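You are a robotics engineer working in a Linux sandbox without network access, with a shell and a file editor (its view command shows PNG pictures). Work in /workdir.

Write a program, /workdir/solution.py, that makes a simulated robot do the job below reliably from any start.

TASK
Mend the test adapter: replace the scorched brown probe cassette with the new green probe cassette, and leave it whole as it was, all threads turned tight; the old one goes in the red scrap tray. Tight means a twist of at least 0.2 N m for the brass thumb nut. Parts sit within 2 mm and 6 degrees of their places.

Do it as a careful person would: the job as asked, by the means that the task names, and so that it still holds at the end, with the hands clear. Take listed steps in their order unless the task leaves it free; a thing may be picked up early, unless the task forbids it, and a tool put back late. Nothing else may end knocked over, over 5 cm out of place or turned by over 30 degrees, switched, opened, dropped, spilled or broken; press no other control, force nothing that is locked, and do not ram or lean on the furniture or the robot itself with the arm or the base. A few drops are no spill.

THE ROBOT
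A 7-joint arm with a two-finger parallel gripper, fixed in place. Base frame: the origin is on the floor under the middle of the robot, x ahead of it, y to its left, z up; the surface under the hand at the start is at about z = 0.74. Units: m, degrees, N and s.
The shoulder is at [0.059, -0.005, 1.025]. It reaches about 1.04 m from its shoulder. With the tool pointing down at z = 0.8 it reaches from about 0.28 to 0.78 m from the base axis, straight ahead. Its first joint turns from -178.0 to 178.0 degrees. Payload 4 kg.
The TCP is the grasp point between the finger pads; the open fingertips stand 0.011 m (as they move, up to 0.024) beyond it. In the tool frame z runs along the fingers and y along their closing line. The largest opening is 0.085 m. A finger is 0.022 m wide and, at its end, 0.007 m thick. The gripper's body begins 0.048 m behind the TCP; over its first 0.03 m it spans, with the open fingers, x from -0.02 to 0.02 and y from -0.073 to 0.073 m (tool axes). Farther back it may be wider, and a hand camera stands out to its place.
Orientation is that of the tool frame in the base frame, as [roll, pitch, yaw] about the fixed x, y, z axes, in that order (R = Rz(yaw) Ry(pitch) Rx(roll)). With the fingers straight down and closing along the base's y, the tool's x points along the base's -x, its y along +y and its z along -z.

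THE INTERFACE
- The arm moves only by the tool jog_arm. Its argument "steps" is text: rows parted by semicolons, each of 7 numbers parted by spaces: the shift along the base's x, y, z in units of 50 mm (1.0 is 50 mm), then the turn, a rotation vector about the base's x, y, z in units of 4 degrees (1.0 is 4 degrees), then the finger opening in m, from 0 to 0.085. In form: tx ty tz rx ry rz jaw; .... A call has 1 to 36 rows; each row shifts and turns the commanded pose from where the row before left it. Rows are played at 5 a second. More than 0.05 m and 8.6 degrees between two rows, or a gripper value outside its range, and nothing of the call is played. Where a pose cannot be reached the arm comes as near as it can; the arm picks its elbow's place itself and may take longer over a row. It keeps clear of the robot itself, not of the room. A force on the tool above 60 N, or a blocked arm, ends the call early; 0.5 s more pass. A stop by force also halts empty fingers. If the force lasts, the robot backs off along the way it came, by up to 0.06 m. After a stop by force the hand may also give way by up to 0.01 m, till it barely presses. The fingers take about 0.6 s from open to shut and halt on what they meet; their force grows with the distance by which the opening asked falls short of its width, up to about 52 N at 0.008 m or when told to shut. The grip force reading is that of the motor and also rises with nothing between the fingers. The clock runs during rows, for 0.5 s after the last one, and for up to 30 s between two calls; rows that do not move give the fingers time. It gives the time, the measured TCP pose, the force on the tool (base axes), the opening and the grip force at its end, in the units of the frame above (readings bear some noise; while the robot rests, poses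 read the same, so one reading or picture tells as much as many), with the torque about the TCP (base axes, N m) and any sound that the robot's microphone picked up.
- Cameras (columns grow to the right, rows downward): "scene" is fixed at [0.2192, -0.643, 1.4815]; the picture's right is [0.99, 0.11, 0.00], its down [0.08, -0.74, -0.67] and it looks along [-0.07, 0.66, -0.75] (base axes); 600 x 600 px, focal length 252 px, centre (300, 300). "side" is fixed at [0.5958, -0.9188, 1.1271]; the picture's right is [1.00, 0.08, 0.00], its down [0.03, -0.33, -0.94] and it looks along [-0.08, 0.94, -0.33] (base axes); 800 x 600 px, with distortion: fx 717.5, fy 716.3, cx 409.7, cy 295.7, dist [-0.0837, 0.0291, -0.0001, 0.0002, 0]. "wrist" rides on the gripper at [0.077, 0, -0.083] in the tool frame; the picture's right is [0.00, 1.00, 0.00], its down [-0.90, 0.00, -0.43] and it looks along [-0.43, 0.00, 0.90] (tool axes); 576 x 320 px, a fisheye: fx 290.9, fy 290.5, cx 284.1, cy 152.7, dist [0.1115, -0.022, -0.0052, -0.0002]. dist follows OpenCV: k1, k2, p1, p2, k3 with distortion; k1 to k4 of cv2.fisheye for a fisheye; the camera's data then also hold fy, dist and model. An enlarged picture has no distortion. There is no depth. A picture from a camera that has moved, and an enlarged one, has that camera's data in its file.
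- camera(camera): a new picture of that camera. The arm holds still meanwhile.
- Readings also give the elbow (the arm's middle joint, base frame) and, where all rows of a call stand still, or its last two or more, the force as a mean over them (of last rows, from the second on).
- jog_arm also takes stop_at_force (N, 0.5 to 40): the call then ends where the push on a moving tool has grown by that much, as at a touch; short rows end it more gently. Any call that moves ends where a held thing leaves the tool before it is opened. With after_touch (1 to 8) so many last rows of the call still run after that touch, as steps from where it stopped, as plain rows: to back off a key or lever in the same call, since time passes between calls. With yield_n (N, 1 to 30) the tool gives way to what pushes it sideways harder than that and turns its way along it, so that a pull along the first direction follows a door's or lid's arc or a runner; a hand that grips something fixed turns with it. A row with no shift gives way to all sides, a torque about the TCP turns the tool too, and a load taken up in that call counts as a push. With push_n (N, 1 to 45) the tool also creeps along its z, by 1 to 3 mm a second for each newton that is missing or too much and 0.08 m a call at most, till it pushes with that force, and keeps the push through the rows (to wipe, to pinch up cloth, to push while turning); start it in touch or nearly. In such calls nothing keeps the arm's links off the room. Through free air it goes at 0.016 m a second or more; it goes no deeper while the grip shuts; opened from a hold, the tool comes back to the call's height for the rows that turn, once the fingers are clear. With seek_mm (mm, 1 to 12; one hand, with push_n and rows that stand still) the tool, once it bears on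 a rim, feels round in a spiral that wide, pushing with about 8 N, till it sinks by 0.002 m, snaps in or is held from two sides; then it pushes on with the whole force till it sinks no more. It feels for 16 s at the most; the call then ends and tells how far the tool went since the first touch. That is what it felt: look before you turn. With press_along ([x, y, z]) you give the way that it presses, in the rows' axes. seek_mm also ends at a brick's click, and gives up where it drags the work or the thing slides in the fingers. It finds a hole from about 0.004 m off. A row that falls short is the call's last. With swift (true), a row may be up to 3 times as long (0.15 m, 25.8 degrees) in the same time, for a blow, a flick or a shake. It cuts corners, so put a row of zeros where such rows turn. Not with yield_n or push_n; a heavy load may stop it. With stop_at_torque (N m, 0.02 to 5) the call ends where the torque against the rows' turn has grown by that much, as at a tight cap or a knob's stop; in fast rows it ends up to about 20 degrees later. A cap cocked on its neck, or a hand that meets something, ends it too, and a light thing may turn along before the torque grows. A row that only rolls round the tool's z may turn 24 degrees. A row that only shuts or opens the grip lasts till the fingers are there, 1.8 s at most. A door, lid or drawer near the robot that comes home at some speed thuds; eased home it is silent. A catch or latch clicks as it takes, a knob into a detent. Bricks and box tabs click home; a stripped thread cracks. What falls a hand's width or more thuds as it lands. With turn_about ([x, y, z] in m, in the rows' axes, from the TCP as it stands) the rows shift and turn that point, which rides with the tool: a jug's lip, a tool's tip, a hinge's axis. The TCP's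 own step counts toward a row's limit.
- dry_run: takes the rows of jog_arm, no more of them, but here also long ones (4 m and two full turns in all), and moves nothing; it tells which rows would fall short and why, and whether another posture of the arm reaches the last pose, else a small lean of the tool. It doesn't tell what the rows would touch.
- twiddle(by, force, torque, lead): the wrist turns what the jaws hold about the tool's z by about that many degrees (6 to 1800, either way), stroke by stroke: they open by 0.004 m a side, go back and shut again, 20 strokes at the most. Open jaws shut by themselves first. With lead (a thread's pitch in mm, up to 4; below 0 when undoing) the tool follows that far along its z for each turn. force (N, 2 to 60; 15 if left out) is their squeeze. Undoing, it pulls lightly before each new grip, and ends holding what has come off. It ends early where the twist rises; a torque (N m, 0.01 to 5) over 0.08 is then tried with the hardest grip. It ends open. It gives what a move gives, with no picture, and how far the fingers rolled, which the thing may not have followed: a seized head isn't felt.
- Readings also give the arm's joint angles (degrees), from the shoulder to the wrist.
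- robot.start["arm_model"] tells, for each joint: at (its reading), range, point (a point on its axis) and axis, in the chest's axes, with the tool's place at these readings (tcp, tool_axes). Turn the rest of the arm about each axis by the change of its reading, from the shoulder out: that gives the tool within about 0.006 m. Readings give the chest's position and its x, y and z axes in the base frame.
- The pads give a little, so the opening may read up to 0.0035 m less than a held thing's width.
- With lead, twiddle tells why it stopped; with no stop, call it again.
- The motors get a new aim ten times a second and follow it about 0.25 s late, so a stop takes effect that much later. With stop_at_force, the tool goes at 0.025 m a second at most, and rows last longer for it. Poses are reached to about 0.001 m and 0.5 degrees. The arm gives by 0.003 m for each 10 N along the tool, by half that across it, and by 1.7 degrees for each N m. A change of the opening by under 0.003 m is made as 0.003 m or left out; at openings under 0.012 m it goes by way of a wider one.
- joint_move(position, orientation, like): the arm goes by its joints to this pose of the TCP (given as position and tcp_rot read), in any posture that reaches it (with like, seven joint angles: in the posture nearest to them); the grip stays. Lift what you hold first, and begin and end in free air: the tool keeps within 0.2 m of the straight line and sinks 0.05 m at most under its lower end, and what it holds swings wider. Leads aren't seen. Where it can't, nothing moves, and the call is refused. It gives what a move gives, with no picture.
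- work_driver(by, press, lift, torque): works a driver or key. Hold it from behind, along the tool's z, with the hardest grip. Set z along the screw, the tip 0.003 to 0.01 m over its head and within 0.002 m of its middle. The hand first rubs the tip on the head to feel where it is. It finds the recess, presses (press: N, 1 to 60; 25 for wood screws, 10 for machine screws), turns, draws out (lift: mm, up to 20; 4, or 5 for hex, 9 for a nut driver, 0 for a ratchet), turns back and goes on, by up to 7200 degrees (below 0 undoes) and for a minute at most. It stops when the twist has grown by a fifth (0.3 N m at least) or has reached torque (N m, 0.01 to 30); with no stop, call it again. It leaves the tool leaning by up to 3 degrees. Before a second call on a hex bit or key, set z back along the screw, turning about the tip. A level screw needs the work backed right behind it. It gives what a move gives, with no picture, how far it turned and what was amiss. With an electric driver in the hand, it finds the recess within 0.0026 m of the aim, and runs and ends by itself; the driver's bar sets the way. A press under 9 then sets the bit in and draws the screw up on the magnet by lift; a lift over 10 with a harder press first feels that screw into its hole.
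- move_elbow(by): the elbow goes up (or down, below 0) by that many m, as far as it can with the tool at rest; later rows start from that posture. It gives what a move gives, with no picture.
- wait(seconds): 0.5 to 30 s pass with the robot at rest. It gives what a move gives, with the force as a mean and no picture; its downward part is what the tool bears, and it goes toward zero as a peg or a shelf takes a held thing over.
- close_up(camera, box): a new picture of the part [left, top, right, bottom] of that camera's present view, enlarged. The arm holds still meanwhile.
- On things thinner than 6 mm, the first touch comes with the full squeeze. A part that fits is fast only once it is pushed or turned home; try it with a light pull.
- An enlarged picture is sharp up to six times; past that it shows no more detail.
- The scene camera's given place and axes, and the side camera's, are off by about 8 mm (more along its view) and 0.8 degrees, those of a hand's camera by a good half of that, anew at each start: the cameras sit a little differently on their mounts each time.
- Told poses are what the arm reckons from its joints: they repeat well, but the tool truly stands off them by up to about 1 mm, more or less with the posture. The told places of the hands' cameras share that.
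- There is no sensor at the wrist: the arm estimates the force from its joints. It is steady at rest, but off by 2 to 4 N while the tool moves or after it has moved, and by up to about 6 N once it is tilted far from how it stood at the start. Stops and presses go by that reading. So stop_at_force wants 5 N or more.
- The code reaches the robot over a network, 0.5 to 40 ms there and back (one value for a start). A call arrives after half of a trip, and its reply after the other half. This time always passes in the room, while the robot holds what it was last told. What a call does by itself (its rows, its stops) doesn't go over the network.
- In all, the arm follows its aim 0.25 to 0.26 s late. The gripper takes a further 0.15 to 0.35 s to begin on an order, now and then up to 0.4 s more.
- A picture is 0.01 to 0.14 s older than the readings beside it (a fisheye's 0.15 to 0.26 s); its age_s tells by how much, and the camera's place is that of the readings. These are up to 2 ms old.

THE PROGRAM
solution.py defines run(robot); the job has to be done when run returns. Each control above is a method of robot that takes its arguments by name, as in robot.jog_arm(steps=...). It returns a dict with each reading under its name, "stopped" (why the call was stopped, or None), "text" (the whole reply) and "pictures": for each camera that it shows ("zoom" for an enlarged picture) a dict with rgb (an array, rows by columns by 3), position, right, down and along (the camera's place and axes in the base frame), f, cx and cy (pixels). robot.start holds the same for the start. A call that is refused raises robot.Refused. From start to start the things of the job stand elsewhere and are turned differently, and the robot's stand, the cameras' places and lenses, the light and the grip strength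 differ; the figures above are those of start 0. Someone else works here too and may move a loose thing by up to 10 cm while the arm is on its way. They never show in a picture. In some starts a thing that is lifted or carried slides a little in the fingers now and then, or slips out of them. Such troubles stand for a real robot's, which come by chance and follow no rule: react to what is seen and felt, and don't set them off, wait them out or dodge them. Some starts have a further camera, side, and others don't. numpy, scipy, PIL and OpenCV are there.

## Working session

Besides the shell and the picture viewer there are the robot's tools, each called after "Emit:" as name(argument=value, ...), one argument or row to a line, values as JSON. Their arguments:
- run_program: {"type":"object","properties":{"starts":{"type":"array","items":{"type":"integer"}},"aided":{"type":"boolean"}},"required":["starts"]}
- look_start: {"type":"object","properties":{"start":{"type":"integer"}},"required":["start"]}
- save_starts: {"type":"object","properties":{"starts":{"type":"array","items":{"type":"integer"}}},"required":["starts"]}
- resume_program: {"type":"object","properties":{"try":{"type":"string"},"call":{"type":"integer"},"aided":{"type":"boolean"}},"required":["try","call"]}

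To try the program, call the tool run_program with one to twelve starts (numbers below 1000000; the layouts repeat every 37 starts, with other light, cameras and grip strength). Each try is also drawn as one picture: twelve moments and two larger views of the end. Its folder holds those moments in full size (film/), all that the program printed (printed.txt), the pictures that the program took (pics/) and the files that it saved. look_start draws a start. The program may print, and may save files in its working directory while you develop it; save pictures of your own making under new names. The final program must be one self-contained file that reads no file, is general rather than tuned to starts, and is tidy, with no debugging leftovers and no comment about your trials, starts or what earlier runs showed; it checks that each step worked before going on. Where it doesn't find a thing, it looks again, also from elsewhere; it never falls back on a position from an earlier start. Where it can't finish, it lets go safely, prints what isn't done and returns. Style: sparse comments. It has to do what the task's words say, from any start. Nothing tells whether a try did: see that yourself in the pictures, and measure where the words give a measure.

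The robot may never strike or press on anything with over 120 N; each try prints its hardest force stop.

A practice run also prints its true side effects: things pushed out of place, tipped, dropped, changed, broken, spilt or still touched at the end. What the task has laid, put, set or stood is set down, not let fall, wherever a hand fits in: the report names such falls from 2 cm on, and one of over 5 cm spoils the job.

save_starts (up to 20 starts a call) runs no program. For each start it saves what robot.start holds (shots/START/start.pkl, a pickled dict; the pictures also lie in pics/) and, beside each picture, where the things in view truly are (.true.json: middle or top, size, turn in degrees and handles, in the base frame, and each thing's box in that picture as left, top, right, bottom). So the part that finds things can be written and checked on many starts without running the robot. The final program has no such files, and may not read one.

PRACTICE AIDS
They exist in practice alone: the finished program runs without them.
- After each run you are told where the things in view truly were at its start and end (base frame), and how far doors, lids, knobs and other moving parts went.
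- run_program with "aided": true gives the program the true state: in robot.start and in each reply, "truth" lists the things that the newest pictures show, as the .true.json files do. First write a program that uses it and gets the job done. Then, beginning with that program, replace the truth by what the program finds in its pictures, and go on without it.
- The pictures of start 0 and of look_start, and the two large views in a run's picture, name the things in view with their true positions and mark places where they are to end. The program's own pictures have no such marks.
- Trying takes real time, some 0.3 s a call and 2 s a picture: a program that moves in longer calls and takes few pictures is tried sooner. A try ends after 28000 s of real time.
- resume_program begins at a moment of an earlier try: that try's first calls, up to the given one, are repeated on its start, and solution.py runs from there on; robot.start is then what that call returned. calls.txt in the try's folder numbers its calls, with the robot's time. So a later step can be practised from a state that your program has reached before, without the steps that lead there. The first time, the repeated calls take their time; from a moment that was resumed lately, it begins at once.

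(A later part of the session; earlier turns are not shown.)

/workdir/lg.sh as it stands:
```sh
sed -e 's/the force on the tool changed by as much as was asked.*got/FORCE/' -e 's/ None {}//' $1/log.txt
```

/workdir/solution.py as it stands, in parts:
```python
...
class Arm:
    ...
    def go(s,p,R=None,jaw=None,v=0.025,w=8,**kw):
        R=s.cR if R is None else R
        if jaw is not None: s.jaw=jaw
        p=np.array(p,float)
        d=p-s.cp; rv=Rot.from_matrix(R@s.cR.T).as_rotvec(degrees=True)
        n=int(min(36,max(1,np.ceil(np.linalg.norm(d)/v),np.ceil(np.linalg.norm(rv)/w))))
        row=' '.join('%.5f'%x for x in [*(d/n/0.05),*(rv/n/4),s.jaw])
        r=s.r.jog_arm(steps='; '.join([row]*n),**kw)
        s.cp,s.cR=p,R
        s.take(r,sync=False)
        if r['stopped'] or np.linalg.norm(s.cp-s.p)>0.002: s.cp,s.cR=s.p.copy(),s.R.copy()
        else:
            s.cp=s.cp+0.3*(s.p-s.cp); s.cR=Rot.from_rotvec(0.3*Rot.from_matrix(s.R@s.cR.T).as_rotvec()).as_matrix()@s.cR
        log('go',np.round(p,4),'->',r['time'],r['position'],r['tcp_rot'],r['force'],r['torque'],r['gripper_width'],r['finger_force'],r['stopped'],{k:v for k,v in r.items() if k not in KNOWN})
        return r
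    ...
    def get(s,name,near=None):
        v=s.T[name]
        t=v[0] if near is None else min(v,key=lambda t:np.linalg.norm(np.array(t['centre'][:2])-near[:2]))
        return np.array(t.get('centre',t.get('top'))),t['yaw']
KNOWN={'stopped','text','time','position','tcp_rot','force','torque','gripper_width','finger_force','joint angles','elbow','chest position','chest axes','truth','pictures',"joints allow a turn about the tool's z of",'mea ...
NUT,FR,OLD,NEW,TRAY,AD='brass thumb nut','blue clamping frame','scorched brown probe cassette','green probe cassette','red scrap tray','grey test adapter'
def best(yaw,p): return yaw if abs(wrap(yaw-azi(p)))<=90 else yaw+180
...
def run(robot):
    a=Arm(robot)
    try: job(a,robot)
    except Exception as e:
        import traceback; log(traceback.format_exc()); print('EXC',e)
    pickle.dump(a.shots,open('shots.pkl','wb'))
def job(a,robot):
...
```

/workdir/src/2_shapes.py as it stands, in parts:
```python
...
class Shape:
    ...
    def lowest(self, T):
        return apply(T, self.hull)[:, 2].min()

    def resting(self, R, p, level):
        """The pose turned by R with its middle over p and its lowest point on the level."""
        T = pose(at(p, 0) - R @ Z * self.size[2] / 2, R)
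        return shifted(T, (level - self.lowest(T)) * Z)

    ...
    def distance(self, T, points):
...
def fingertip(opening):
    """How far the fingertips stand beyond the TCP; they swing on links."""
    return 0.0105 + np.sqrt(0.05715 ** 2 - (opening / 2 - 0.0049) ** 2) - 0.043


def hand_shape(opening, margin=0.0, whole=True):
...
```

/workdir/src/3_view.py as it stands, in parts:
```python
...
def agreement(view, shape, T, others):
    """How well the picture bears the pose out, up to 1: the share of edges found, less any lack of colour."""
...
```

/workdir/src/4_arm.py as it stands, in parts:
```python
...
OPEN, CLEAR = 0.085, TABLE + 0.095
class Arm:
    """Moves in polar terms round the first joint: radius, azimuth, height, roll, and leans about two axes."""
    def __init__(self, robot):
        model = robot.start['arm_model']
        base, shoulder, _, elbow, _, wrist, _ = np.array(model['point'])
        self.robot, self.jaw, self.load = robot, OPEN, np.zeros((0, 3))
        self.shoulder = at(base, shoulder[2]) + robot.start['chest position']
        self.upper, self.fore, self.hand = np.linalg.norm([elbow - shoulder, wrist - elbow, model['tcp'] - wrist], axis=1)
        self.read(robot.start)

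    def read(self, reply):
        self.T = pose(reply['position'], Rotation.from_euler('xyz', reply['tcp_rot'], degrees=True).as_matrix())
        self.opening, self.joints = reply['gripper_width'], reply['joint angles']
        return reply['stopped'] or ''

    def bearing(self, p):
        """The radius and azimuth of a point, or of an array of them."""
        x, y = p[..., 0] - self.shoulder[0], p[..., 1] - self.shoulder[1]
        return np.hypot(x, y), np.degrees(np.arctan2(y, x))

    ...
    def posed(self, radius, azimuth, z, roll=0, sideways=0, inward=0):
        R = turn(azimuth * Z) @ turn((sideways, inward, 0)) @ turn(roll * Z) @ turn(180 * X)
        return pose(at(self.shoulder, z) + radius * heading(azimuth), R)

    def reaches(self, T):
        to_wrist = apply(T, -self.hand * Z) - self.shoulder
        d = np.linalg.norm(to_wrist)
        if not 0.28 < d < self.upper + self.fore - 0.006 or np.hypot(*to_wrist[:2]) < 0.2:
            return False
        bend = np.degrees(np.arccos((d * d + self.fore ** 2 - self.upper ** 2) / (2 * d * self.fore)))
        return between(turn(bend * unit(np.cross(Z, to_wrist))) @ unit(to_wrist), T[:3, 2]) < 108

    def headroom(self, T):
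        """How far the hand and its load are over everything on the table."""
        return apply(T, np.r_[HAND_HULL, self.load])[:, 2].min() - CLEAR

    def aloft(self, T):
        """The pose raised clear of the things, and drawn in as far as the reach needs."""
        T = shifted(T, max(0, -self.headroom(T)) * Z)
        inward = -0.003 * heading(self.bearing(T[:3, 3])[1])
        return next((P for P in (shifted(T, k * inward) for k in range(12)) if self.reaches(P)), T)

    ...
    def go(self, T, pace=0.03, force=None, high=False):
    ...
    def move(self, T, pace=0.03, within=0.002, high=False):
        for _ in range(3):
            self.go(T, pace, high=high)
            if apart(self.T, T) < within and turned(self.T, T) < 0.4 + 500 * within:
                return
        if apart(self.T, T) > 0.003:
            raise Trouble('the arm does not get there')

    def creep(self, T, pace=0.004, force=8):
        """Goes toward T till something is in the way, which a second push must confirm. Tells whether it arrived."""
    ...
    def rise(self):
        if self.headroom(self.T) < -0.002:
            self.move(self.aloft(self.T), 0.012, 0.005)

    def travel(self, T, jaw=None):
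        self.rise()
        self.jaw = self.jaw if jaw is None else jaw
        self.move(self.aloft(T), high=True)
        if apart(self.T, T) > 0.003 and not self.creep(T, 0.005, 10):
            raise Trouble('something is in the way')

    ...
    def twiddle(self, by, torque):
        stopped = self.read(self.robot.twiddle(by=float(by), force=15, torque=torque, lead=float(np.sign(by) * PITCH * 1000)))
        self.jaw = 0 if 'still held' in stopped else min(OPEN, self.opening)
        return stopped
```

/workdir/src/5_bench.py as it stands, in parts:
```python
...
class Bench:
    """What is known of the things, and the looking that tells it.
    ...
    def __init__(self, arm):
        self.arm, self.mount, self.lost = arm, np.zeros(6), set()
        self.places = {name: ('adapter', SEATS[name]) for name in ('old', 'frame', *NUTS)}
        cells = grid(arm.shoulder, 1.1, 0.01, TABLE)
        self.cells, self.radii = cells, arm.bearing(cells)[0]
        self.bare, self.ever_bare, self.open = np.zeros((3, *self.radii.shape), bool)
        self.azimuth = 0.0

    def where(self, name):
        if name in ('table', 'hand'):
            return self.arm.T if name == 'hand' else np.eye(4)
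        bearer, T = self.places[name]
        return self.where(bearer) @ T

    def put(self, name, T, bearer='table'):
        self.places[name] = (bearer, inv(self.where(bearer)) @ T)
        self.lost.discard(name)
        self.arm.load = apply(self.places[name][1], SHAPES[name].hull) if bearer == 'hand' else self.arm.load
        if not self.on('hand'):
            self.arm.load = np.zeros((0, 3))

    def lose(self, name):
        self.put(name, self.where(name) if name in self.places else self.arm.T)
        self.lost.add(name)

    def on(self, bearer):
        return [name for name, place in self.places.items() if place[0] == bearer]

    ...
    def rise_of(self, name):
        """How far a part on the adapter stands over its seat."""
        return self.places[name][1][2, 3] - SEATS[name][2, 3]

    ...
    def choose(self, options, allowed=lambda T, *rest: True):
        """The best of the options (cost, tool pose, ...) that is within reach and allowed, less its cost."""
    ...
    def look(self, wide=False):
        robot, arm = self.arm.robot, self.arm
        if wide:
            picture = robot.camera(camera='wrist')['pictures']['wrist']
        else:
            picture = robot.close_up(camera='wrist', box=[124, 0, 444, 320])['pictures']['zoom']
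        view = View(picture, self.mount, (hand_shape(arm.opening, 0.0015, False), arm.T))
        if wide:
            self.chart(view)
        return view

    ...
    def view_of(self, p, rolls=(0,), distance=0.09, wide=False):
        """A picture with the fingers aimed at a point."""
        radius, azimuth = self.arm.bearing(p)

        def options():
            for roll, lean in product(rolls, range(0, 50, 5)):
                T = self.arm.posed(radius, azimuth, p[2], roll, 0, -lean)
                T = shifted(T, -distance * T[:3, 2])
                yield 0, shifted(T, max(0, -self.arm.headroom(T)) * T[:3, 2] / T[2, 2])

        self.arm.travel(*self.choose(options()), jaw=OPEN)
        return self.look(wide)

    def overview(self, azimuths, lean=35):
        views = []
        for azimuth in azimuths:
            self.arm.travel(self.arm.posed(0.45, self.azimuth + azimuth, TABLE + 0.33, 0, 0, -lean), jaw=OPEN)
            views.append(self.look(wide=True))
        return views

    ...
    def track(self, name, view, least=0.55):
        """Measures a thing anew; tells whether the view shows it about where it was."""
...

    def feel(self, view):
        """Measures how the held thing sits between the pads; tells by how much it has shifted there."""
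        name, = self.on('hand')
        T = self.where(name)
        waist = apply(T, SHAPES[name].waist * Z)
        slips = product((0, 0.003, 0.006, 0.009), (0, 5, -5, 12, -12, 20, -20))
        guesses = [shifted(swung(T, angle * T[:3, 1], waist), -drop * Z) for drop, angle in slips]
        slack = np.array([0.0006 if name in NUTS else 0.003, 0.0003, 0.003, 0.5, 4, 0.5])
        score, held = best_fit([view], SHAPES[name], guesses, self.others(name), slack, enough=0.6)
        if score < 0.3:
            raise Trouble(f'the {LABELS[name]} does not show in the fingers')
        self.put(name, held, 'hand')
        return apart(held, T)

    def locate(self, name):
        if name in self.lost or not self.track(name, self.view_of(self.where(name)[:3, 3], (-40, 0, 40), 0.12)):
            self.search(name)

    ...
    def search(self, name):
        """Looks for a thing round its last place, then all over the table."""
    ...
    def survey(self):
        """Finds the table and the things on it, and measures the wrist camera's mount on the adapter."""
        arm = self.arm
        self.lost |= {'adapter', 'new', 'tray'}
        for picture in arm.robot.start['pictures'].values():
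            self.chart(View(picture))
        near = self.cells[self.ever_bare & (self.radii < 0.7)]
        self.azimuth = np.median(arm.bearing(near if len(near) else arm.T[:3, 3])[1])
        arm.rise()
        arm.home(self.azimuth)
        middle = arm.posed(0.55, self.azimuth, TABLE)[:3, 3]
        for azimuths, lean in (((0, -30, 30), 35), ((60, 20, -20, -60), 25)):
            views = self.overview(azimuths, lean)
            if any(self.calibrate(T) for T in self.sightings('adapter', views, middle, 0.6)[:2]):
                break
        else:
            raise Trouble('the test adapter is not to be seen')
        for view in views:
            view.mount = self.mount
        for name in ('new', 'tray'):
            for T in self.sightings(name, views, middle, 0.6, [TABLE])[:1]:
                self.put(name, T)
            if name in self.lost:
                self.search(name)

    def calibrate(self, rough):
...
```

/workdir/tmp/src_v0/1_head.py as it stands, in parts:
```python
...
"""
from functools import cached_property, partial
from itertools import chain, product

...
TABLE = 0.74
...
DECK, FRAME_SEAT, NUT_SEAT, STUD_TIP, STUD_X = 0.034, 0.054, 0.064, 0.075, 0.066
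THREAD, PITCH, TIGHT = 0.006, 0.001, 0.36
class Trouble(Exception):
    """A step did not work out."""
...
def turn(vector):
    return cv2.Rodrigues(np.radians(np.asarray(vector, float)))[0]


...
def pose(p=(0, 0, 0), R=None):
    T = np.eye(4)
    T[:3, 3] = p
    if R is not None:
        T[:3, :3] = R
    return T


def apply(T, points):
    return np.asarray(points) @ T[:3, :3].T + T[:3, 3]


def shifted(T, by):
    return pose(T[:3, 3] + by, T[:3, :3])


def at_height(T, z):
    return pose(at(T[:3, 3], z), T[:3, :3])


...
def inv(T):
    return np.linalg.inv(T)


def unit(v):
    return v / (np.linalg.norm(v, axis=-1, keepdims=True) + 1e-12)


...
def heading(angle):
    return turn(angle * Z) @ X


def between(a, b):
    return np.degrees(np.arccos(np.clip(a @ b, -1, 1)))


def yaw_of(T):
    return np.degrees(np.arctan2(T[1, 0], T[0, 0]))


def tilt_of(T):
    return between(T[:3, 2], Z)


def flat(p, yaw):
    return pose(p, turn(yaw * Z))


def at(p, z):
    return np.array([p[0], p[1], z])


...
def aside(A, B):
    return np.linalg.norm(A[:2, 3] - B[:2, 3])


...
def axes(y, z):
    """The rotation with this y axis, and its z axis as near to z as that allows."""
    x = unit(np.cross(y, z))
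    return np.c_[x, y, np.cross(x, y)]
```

```bash
cd /workdir && cat > src/6_job.py <<'EOF'


# ---------------------------------------------------------------- the job

class Job:
    def __init__(self, robot):
        self.arm = Arm(robot)
        self.bench = Bench(self.arm)
        self.tight, self.dragged, self.checked = set(), np.zeros(3), False

    # Picking up

    def has_room(self, T, opening, *but):
        """Whether the hand is clear at T, and on its way there along the fingers."""
        hand = hand_shape(opening)
        near = [(shape, P) for shape, P in self.bench.others(*but) if aside(T, P) < 0.35]
        return hand.lowest(T) > TABLE + 0.0015 and all(
            hand.gap(T @ pose(-back * Z), shape, P) > 0.0008 for back in (0, 0.02, 0.05) for shape, P in near)

    def backed(self, T):
        """The pose drawn back along the fingers till all is clear."""
        return T @ pose(max(0, -self.arm.headroom(T)) / T[2, 2] * Z)

    def grasps(self, name):
        shape, P = SHAPES[name], self.bench.where(name)
        width, up = shape.size[1], P[:3, 2]
        if name not in NUTS:
            across = (P[:3, 1], -P[:3, 1])
        elif abs(up[2]) > 0.98:
            across = map(heading, range(0, 360, 15))
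        else:
            across = [k * unit(np.cross(Z, up)) for k in (-1, 1)]
        on_stud = name in NUTS and self.seated(name)
        pitches = (0,) if on_stud else range(-50, 51, 5)
        rolls = (0,) if name in NUTS else (0, 5, -5, 9, -9, 13, -13)
        tips = list(product((-0.011, 0.011), (-width / 2 - 0.007, width / 2 + 0.007), (fingertip(width),)))
        for y, pitch, roll in product(across, pitches, rolls):
            R = axes(y, -Z) @ turn(pitch * Y) @ turn(roll * X)
            T = pose(apply(P, shape.waist * Z), R) @ pose((shape.bite - fingertip(width)) * Z)
            askew = between(R[:, 2], -up)
            if askew < 60:
                T = shifted(T, up * max(0, 0.002 - apply(inv(P) @ T, tips)[:, 2].min()))
            T = shifted(T, Z * max(0, TABLE + 0.002 - apply(T, tips)[:, 2].min()))
            for higher, spare in product((0, 0.003), (0.022, 0.010)):
                yield askew / 8 + abs(roll) / 3 + 700 * higher - 100 * spare, shifted(T, higher * Z), width + spare

    def approach(self, name):
        """Brings the open fingers round a thing."""
        arm, bench = self.arm, self.bench
        width = SHAPES[name].size[1]
        T, opening = bench.choose(self.grasps(name),
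                                  lambda T, opening: self.has_room(T, opening) and self.has_room(T, width, name))
        grip = inv(bench.where(name)) @ T
        arm.travel(self.backed(T), opening)
        bench.confirm(name, bench.look())
        T = bench.where(name) @ grip
        arm.move(self.backed(T))
        if not arm.creep(T):
            bench.lose(name)
            raise Trouble(f'the fingers do not get round the {LABELS[name]}')
        arm.move(T, within=0.0004)

    def shut_on(self, name):
        arm, bench = self.arm, self.bench
        before = bench.where(name)
        if not bench.track(name, bench.look(), 0.3) or aside(before, bench.where(name)) > 0.003:
            bench.lose(name)
            raise Trouble(f'the {LABELS[name]} is not between the fingers')
        arm.grip(0)
        if abs(arm.opening - SHAPES[name].size[1]) > 0.004:
            bench.lose(name)
            raise Trouble(f'the fingers missed the {LABELS[name]}')

    def lift(self, name, P):
        """Lifts the gripped thing from P, gently. If it does not come, lets go of it and tells so."""
        arm, bench, shape = self.arm, self.bench, SHAPES[name]
        start, place = arm.T, bench.places[name]
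        y = start[:3, 1] * (1 if name in NUTS else np.sign(start[:3, 1] @ P[:3, 1]))
        waist = apply(P, shape.waist * Z)
        bench.put(name, pose(waist - y * (y @ (waist - start[:3, 3])), axes(y, P[:3, 2])) @ pose(-shape.waist * Z), 'hand')
        if arm.creep(shifted(start, 0.028 * Z), 0.003):
            arm.rise()
            bench.feel(bench.look())
            return True
        arm.creep(start)
        arm.grip(shape.size[1] + 0.02)
        bench.put(name, bench.where(place[0]) @ place[1], place[0])
        return False

    def take(self, name):
        if name in NUTS and self.seated(name):
            return self.unscrew(name)
        self.approach(name)
        self.shut_on(name)
        if not self.lift(name, self.bench.where(name)):
            self.bench.lose(name)
            raise Trouble(f'the {LABELS[name]} is stuck')

    # Setting down

    def tool_for(self, name, P):
        return P @ inv(self.bench.places[name][1])

    def lower(self, T):
        """Lowers the held thing till it bears; tells how far over T that was."""
        self.arm.creep(shifted(T, -0.006 * Z), 0.002, 7)
        return self.arm.T[2, 3] - T[2, 3]

    def release(self, name, P, bearer):
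        """Lets go of a thing that is to lie at P, backs off, and sees that it does."""
        arm, bench = self.arm, self.bench
        arm.grip(SHAPES[name].size[1] + 0.012)
        bench.put(name, P, bearer)
        arm.creep(self.backed(arm.T), 0.005, 12)
        arm.grip(OPEN)
        bench.confirm(name, bench.look())

    def free_spot(self, name):
        bench, arm = self.bench, self.arm
        bare = bench.bare.copy()
        for shape, P in bench.others(name):
            bare &= shape.distance(flat(at(P[:3, 3], TABLE), yaw_of(P)), bench.cells.reshape(-1, 3)).reshape(bare.shape) > 0.008
        room = ndimage.distance_transform_edt(bare) * 0.01 - SHAPES[name].size[0] / 2
        cost = (np.linalg.norm(bench.cells - at(arm.T[:3, 3], TABLE), axis=2) + 5 * np.maximum(0, 0.075 - room)
                + 3 * np.maximum(0, np.abs(bench.radii - 0.52) - 0.08) + 10 * (room < 0.025))
        if cost.min() > 10:
            raise Trouble('there is no free place on the table')
        return bench.cells.reshape(-1, 3)[cost.argmin()]

    def park(self, name):
        """Sets the held thing on a free place of the table, as near upright as the grip allows."""
        arm, bench, shape = self.arm, self.bench, SHAPES[name]

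        def options(spot):
            sideways = [arm.bearing(spot)[1] + k * 90 for k in (-1, 1)]
            for tilt in (0, 90, 180) if name in NUTS else (0, 180):
                for yaw in sideways if tilt == 90 else range(0, 360, 15):
                    for spin in (0, 180) if tilt == 90 else (0,):
                        P = shape.resting(turn(yaw * Z) @ turn(tilt * Y) @ turn(spin * Z), spot, TABLE)
                        yield tilt / 10, self.tool_for(name, P), P

        for _ in range(4):
            spot = self.free_spot(name)
            T, P = bench.choose(options(spot), lambda T, P: T[2, 2] < -0.5 and self.has_room(T, shape.size[1] + 0.012, name))
            arm.travel(self.backed(T))
            bench.look(wide=True)
            around = np.linalg.norm(bench.cells - spot, axis=2) < shape.size[0] / 2 + 0.025
            if bench.bare[around].all():
                arm.travel(shifted(T, 0.012 * Z))
                if self.lower(T) < 0.008:
                    return self.release(name, P, 'table')
                bench.bare[around] = False
        raise Trouble('there is no free place on the table')

    def seat(self, name):
        arm, bench = self.arm, self.bench
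        seat = shifted(SEATS[name], THREAD * Z * (name in NUTS))
        entry = (DECK + 0.008 if name == 'new' else STUD_TIP) + 0.004 - seat[2, 3]
        turns = [(0, a) for a in range(0, 360, 15)] if name in NUTS else [(0, 0), (3 * (name == 'frame'), 180)]

        def tool(seat):
            return self.tool_for(name, bench.where('adapter') @ seat)

        seats = [(cost, seat @ flat((0, 0, 0), angle)) for cost, angle in turns]
        _, seat = bench.choose([(cost, tool(seat), seat) for cost, seat in seats],
                               lambda T, _: T[2, 2] < -0.97 and self.has_room(T, SHAPES[name].size[1] + 0.012, name))
        arm.travel(arm.aloft(tool(seat)))
        bench.confirm('adapter', bench.look())
        for _ in range(3):
            arm.creep(shifted(tool(seat), entry * Z))
            view = bench.look()
            bench.confirm('adapter', view, 0.4)
            if bench.feel(view) > 0.002 and name in NUTS:
                raise Trouble('the nut has shifted in the fingers')
            arm.move(shifted(tool(seat), entry * Z), within=0.0003)
            if self.lower(tool(seat)) < 0.002:
                return self.release(name, bench.where('adapter') @ seat @ inv(pose(R=seat[:3, :3])), 'adapter')
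        raise Trouble(f'the {LABELS[name]} does not go into its seat')

    def scrap(self):
        arm, bench, shape = self.arm, self.bench, SHAPES['old']

        def options():
            tray = bench.where('tray')
            tangent = heading(arm.bearing(tray[:3, 3])[1] + 90)
            for along, yaw, lean in product((0, 0.015, -0.015), (0, 180), range(0, 21, 2)):
                R = turn(yaw_of(tray) * Z + yaw * Z)
                P = shape.resting(turn(-lean * tangent) @ R, apply(tray, along * X), TABLE + 0.004)
                yield 20 * abs(along) + lean / 5, self.tool_for('old', P), pose(at(P[:3, 3], TABLE + 0.004), R)

        def plan():
            return bench.choose(options(), lambda T, _: self.has_room(T, shape.size[1] + 0.012, 'old'))

        bench.locate('tray')
        self.take('old')
        arm.travel(arm.aloft(plan()[0]))
        bench.confirm('tray', bench.look(wide=True))
        T, P = plan()
        arm.travel(shifted(T, 0.03 * Z))
        if self.lower(T) > 0.006:
            bench.lose('tray')
            raise Trouble('the brown cassette does not go into the tray')
        self.release('old', P, 'tray')

    # The nuts

    def unscrew(self, name):
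        arm, bench = self.arm, self.bench
        self.tight.discard(name)
        for _ in range(8):
            self.approach(name)
            left = THREAD - bench.rise_of(name)
            if left < 0.0012:
                self.shut_on(name)
                if self.lift(name, bench.where(name)):
                    return
            grip = inv(arm.T) @ bench.where(name)
            if 'still held' in arm.twiddle(-360 * (max(left, 0) / PITCH + 0.75), 1.0):
                arm.grip(0)
                if self.lift(name, arm.T @ grip):
                    return
            self.leave(name)
        raise Trouble('the thumb nut does not come off')

    def leave(self, name):
        """Backs off a nut that has been turned, taking its new height from the hand's."""
        arm, bench = self.arm, self.bench
        shape = SHAPES[name]
        height = arm.T[2, 3] - (shape.waist - shape.bite + fingertip(shape.size[1])) - TABLE - NUT_SEAT
        bench.put(name, bench.where('adapter') @ shifted(SEATS[name], np.clip(height, 0, THREAD) * Z), 'adapter')
        arm.grip(shape.size[1] + 0.022)
        arm.rise()

    def tighten(self, name):
        """Turns the nut till it has taken the torque twice running and is seen to be down on the frame."""
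        firm = 0
        for _ in range(8):
            self.approach(name)
            if firm and self.bench.rise_of(name) > 0.002:
                break
            firm = firm + 1 if 'rose to the torque' in self.arm.twiddle(1800, TIGHT) else 0
            self.leave(name)
            if firm == 2:
                return self.tight.add(name)
        self.unscrew(name)
        raise Trouble('the thumb nut does not run down')

    # Sliding the adapter, where a nut stands too far out for the hand to be upright over it

    def within_reach(self, adapter):
        studs = [self.arm.bearing(apply(adapter, k * STUD_X * X)) for k in (-1, 1)]
        return all(self.arm.reaches(self.arm.posed(radius + 0.012, azimuth, CLEAR + 0.025)) for radius, azimuth in studs)

    def way_is_free(self, way):
        bench = self.bench
        others = bench.others('adapter', *bench.on('adapter'))
        return all(SHAPES['adapter'].gap(shifted(bench.where('adapter'), k * way), shape, P) > 0.008
                   for k in (0.5, 1) for shape, P in others)

    def drag(self, way):
        arm, bench = self.arm, self.bench
        self.approach('frame')
        self.shut_on('frame')
        adapter, start = bench.where('adapter'), arm.T
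        try:
            arm.go(shifted(start, way + 0.005 * unit(way)), 0.003)
            arm.go(shifted(arm.T, arm.T[:3, 3] - start[:3, 3] - way - 0.005 * unit(way)), 0.003)
        finally:
            moved = at(arm.T[:3, 3] - start[:3, 3], 0)
            bench.put('adapter', shifted(adapter, moved))
            self.dragged += moved
        arm.grip(OPEN)
        arm.creep(self.backed(arm.T), 0.005, 12)
        bench.locate('adapter')

    def draw_near(self):
        adapter = self.bench.where('adapter')
        azimuth = self.arm.bearing(adapter[:3, 3])[1]
        for length, angle in product(np.arange(0.015, 0.16, 0.005), (0, 20, -20, 40, -40, 60, -60)):
            way = -length * heading(azimuth + angle)
            if self.within_reach(shifted(adapter, way - 0.005 * unit(way))) and self.way_is_free(way):
                return self.drag(way)
        raise Trouble('the test adapter cannot be brought within reach')

    def push_back(self):
        if not self.way_is_free(-self.dragged):
            raise Trouble('something stands where the test adapter stood')
        self.drag(-self.dragged)

    # The order of the work

    def seated(self, name):
        return name in self.bench.on('adapter')

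    def laid_aside(self, name):
        P = self.bench.where(name)
        return name in self.bench.on('table') and P[2, 3] < TABLE + (0.02 if name in NUTS else 0.003)

    def take_off(self, name):
        self.take(name)
        self.park(name)

    def put_on(self, name):
        self.take(name)
        self.seat(name)

    def check(self):
        bench = self.bench
        for name in ('old', *NUTS):
            bench.confirm(name, bench.view_of(bench.where(name)[:3, 3], (-40, 0, 40), 0.07))
        self.tight = {name for name in self.tight if bench.rise_of(name) < 0.002}
        self.checked = len(self.tight) == 2

    def to_do(self):
        """The steps that are still open, in their order."""
        bench = self.bench
        if not bench.surveyed:
            yield 'find the things and mend the adapter', bench.survey
            return
        for name in sorted(bench.lost):
            yield f'find the {LABELS[name]}', partial(bench.search, name)
        if self.seated('frame') and len(self.tight) < 2 and not self.within_reach(bench.where('adapter')):
            yield 'bring the adapter within reach', self.draw_near
        for which, name in zip(('first', 'second'), NUTS):
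            if not (self.seated('new') and self.seated('frame') or self.laid_aside(name)):
                yield f'take off the {which} nut', partial(self.take_off, name)
        if not (self.seated('new') or self.laid_aside('frame')):
            yield 'take off the frame', partial(self.take_off, 'frame')
        if 'old' not in bench.on('tray'):
            yield 'put the brown cassette in the tray', self.scrap
        for name in ('new', 'frame'):
            if not self.seated(name):
                yield f'put the {LABELS[name]} in place', partial(self.put_on, name)
        for which, name in zip(('first', 'second'), NUTS):
            if not self.seated(name):
                yield f'put on the {which} nut', partial(self.put_on, name)
            if name not in self.tight:
                yield f'tighten the {which} nut', partial(self.tighten, name)
        if np.linalg.norm(self.dragged) > 0.015:
            yield 'slide the adapter back', self.push_back
        if not self.checked:
            yield 'check the work', self.check

    def free_hand(self):
        """Sets down whatever is still held, and lifts the hand clear."""
        arm, bench = self.arm, self.bench
        arm.read(arm.robot.wait(seconds=0.5))
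        for name in bench.on('hand'):
            if arm.opening > 0.005:
                return self.park(name)
            bench.lose(name)
        arm.grip(min(OPEN, arm.opening + 0.012))
        arm.rise()

    def let_go(self):
        """The last resort: lowers what is held onto whatever lies beneath."""
        arm = self.arm
        for name in self.bench.on('hand'):
            arm.creep(at_height(arm.T, TABLE), 0.003)
            arm.grip(min(OPEN, arm.opening + 0.012))
            self.bench.lose(name)
        arm.rise()

    def attempt(self, step):
        try:
            step()
            return True
        except (Trouble, self.arm.robot.Refused) as trouble:
            print(f'Trouble: {trouble}.')
            return False

    def work(self):
        tries = Counter()
        for text, step in iter(lambda: next(self.to_do(), None), None):
            tries[text] += 1
            if tries[text] > 10:
                break
            if not self.attempt(step):
                any(self.attempt(way_out) for way_out in (self.free_hand, self.free_hand, self.let_go))
        self.attempt(lambda: self.bench.overview((0,), 0))
        left = [text for text, _ in self.to_do()]
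        print('Not done: ' + '; '.join(left) + '.' if left else 'Done.')


def run(robot):
    Job(robot).work()
EOF
python3 - <<'EOF'
s=open('/workdir/src/1_head.py').read()
s=s.replace("from functools import cached_property, partial\nfrom itertools import chain, product","from collections import Counter\nfrom functools import cached_property, partial\nfrom itertools import product")
open('/workdir/src/1_head.py','w').write(s)
s=open('/workdir/src/5_bench.py').read()
s=s.replace("        self.azimuth = 0.0\n","        self.azimuth, self.surveyed = 0.0, False\n")
s=s.replace('''    def feel(self, view):''','''    def confirm(self, name, view, least=0.5):
        """Measures a thing and what bears it; one that does not show counts as lost."""
        for thing in (self.places[name][0], name):
            if thing in SHAPES and not self.track(thing, view, least):
                self.lose(thing)
                raise Trouble(f'the {LABELS[thing]} is not where it should be')

    def feel(self, view):''')
s=s.replace('''            if name in self.lost:
                self.search(name)
''','''        self.surveyed = True
''')
s=s.replace('''        self.lost |= {'adapter', 'new', 'tray'}
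''','''        for name in ('adapter', 'new', 'tray'):
            self.lose(name)
''')
s=s.replace("self.arm.travel(*self.choose(options()), jaw=OPEN)","self.arm.travel(self.choose(options())[0], OPEN)")
s=s.replace(", 0, 0, -lean), jaw=OPEN)",", 0, 0, -lean), OPEN)")
open('/workdir/src/5_bench.py','w').write(s)
s=open('/workdir/src/4_arm.py').read()
s=s.replace('''        if self.headroom(self.T) < -0.002:
            self.move(self.aloft(self.T), 0.012, 0.005)
''','''        if self.headroom(self.T) < -0.002 and not self.creep(self.aloft(self.T), 0.005, 12):
            raise Trouble('the hand is caught')
''')
s=s.replace('''        self.jaw = self.jaw if jaw is None else jaw
        self.move(self.aloft(T), high=True)
''','''        if jaw is not None and not len(self.load):
            self.jaw = jaw
        self.move(self.aloft(T), high=True)
''')
open('/workdir/src/4_arm.py','w').write(s)
EOF
cat > tail.py <<'EOF'


# ======== development logging ========
import time as _time, pickle as _pickle, traceback as _tb
_LOG = open('log.txt', 'w')
_depth = [0]
_TRUTH = {}
_SHOTS = []
_NAMES = {'grey test adapter': 'adapter', 'green probe cassette': 'new', 'blue clamping frame': 'frame',
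          'scorched brown probe cassette': 'old', 'red scrap tray': 'tray', 'brass thumb nut': 'nut'}
def _log(*a): print('  ' * _depth[0] + ' '.join(str(x) for x in a), file=_LOG, flush=True)
def _f(x):
    if isinstance(x, np.ndarray) and x.shape == (4, 4):
        return '<%.4f %.4f %.4f y%.1f t%.1f>' % (*x[:3, 3], yaw_of(x), tilt_of(x) if x[2, 2] > 0 else tilt_of(x) - 180 - 0 * 1)
    if isinstance(x, np.ndarray): return str(np.round(x, 4).tolist()) if x.size < 8 else 'arr'
    if isinstance(x, (list, tuple)): return '[' + ' '.join(_f(y) for y in x[:6]) + ']'
    if isinstance(x, float): return '%.4g' % x
    if isinstance(x, View): return 'v%s' % getattr(x, 'n', '')
    if isinstance(x, (str, int, bool, type(None), np.bool_)): return str(x)
    return '.'
def _wrap(cls, name, enter=True):
    f = getattr(cls, name)
    def g(self, *a, **k):
        t = _time.time()
        if enter: _log('>', name, *map(_f, a))
        _depth[0] += 1
        try:
            r = f(self, *a, **k)
        except Exception as e:
            _depth[0] -= 1; _log('!', name, repr(e)); raise
        _depth[0] -= 1
        if r is not None or not enter: _log('<', name, *(() if enter else map(_f, a)), '=', _f(r), '(%.1fs)' % (_time.time() - t))
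        return r
    setattr(cls, name, g)
for _n in 'approach shut_on lift take lower release park seat scrap unscrew tighten drag take_off put_on check free_hand let_go'.split(): _wrap(Job, _n)
for _n in 'search recognise survey calibrate'.split(): _wrap(Bench, _n)
for _n in 'choose sightings feel'.split(): _wrap(Bench, _n, False)
_wrap(Job, 'free_spot', False)
_bf = best_fit
def best_fit(views, shape, guesses, others, slack, *a, **k):
    t = _time.time(); r = _bf(views, shape, guesses, others, slack, *a, **k)
    d = '' if r[1] is None else np.round((r[1][:3, 3] - guesses[0][:3, 3]) * 1e3, 1).tolist()
    _log('fit', _f(views), shape.colour, 'n', len(guesses), 'score %.2f' % r[0], _f(r[1]), 'd', d, '(%.1fs)' % (_time.time() - t))
    _SHOTS.append(('fit', [v.n for v in views], shape, guesses, others, slack, a, k, r))
    return r
_fm = find_mount
def find_mount(views, shape, *a):
    r = _fm(views, shape, *a); _log('mount', _f(r), [round(agreement(v, shape, r[1], []), 2) for v in views]); return r
_look = Bench.look
_VIEWS = []
def _look2(self, wide=False):
    v = _look(self, wide); v.n = len(_VIEWS)
    _VIEWS.append(dict(pic={**v.picture, 'rgb': cv2.imencode('.png', v.picture['rgb'])[1]}, mount=self.mount, w=self.arm.opening, T=self.arm.T, things={n: self.where(n) for n in self.known()}, truth=dict(_TRUTH)))
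    return v
Bench.look = _look2
class _Proxy:
    def __init__(s, robot): s.r = robot; s.start = robot.start; s.Refused = robot.Refused
    def __getattr__(s, name):
        def call(**k):
            r = getattr(s.r, name)(**k)
            known = {'stopped', 'text', 'time', 'position', 'tcp_rot', 'force', 'torque', 'gripper_width', 'finger_force', 'joint angles', 'elbow', 'chest position', 'chest axes', 'truth', 'pictures', "joints allow a turn about the tool's z of", 'mean force'}
            extra = {q: v for q, v in r.items() if q not in known and not q.startswith('stopped in')}
            kk = {q: (v.count(';') + 1 if q == 'steps' else v) for q, v in k.items() if q not in ('camera', 'box')}
            if 'position' in r: _log('.', name, *[_f(v) for v in kk.values()], 't', r['time'], r['position'], r['tcp_rot'], 'F', r['force'], 'w', r['gripper_width'], 'J7', r['joint angles'][6], (r['stopped'] or '').replace('the force on the tool changed by as much as was asked', 'TOUCH').split('; the commanded')[0], extra or '')
            else: _log('.', name, 'v%d' % len(_VIEWS))
            T = {}
            for t in r.get('truth', []):
                if t['name'] in _NAMES and 'centre' in t: T.setdefault(_NAMES[t['name']], []).append((t['centre'], t['yaw'], t.get('tilt')))
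            for n, v in T.items():
                if _TRUTH.get(n) != v: _log('    TRUTH', n, v)
            _TRUTH.update(T)
            return r
        return call
_run = run
def run(robot):
    t = _time.time()
    try: _run(_Proxy(robot))
    except Exception:
        _log(_tb.format_exc()); print(_tb.format_exc()[-700:])
    print('real %.0f s, %d views' % (_time.time() - t, len(_VIEWS)))
    _pickle.dump((_VIEWS, [(s[0], s[1], s[2].__dict__, s[3], [(o.__dict__, P) for o, P in s[4]], *s[5:]) for s in _SHOTS]), open('shots.pkl', 'wb'))
EOF
cat > build.sh <<'EOF'
#!/bin/bash
cd /workdir
if [ "$1" = final ]; then cat src/*.py > solution.py; else cat src/*.py tail.py > solution.py; fi
python3 -m pyflakes solution.py 2>/dev/null; python3 -c "import ast;ast.parse(open('solution.py').read())" && wc -l solution.py
EOF
chmod +x build.sh && ./build.sh
```

```text
1440 solution.py
```

Emit:
run_program(
  starts=[0],
  aided=true,
)

```text
start 0: the program ran to its end; ended at 172 s after 125 calls; force stops 0; side effects: none; picture: runs/010_start0/film.png
truly, at the start (base frame, m): grey test adapter middle [0.509, -0.082, 0.778], turned -70.0 degrees; green probe cassette middle [0.44, 0.126, 0.755], turned 58.0 degrees; blue clamping frame middle [0.51, -0.082, 0.799], turned -70.0 degrees; brass thumb nut middle [0.487, -0.02, 0.812], turned -70.0 degrees; brass thumb nut middle [0.533, -0.144, 0.812], turned -70.0 degrees; scorched brown probe cassette middle [0.51, -0.082, 0.789], turned -70.0 degrees; red scrap tray top [0.575, -0.34, 0.744], turned -90.0 degrees
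truly, at the end (base frame, m): grey test adapter middle [0.509, -0.082, 0.778], turned -70.0 degrees; green probe cassette middle [0.44, 0.126, 0.755], turned 58.0 degrees; blue clamping frame middle [0.51, -0.082, 0.799], turned -70.0 degrees; brass thumb nut middle [0.487, -0.02, 0.812], turned -70.0 degrees; brass thumb nut middle [0.533, -0.144, 0.812], turned -70.0 degrees; scorched brown probe cassette middle [0.51, -0.082, 0.789], turned -70.0 degrees; red scrap tray top [0.575, -0.34, 0.744], turned -90.0 degrees; leaflet middle [0.838, -0.167, 0.873], turned -71.0 degrees
Trouble: -2362.6946167749534 is not a number from -1800 to 1800.
Trouble: -2387.9023315884665 is not a number from -1800 to 1800.
Trouble: -2362.3959742952475 is not a number from -1800 to 1800.
Trouble: -2361.1000386723535 is not a number from -1800 to 1800.
Trouble: -2458.4717574376377 is not a number from -1800 to 1800.
Trouble: the thumb nut is not where it should be.
Trouble: -2190.024828125322 is not a number from -1800 to 1800.
Trouble: -2183.618954597696 is not a number from -1800 to 1800.
Trouble: the thumb nut is not where it should be.
Trouble: -2035.8834360098567 is not a number from -1800 to 1800.
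Not done: take off the first nut; take off the second nut; take off the frame; put the brown cassette in the tray; put the green cassette in place; tighten the first nut; tighten the second nut; check the work.
real 60 s, 26 views
```

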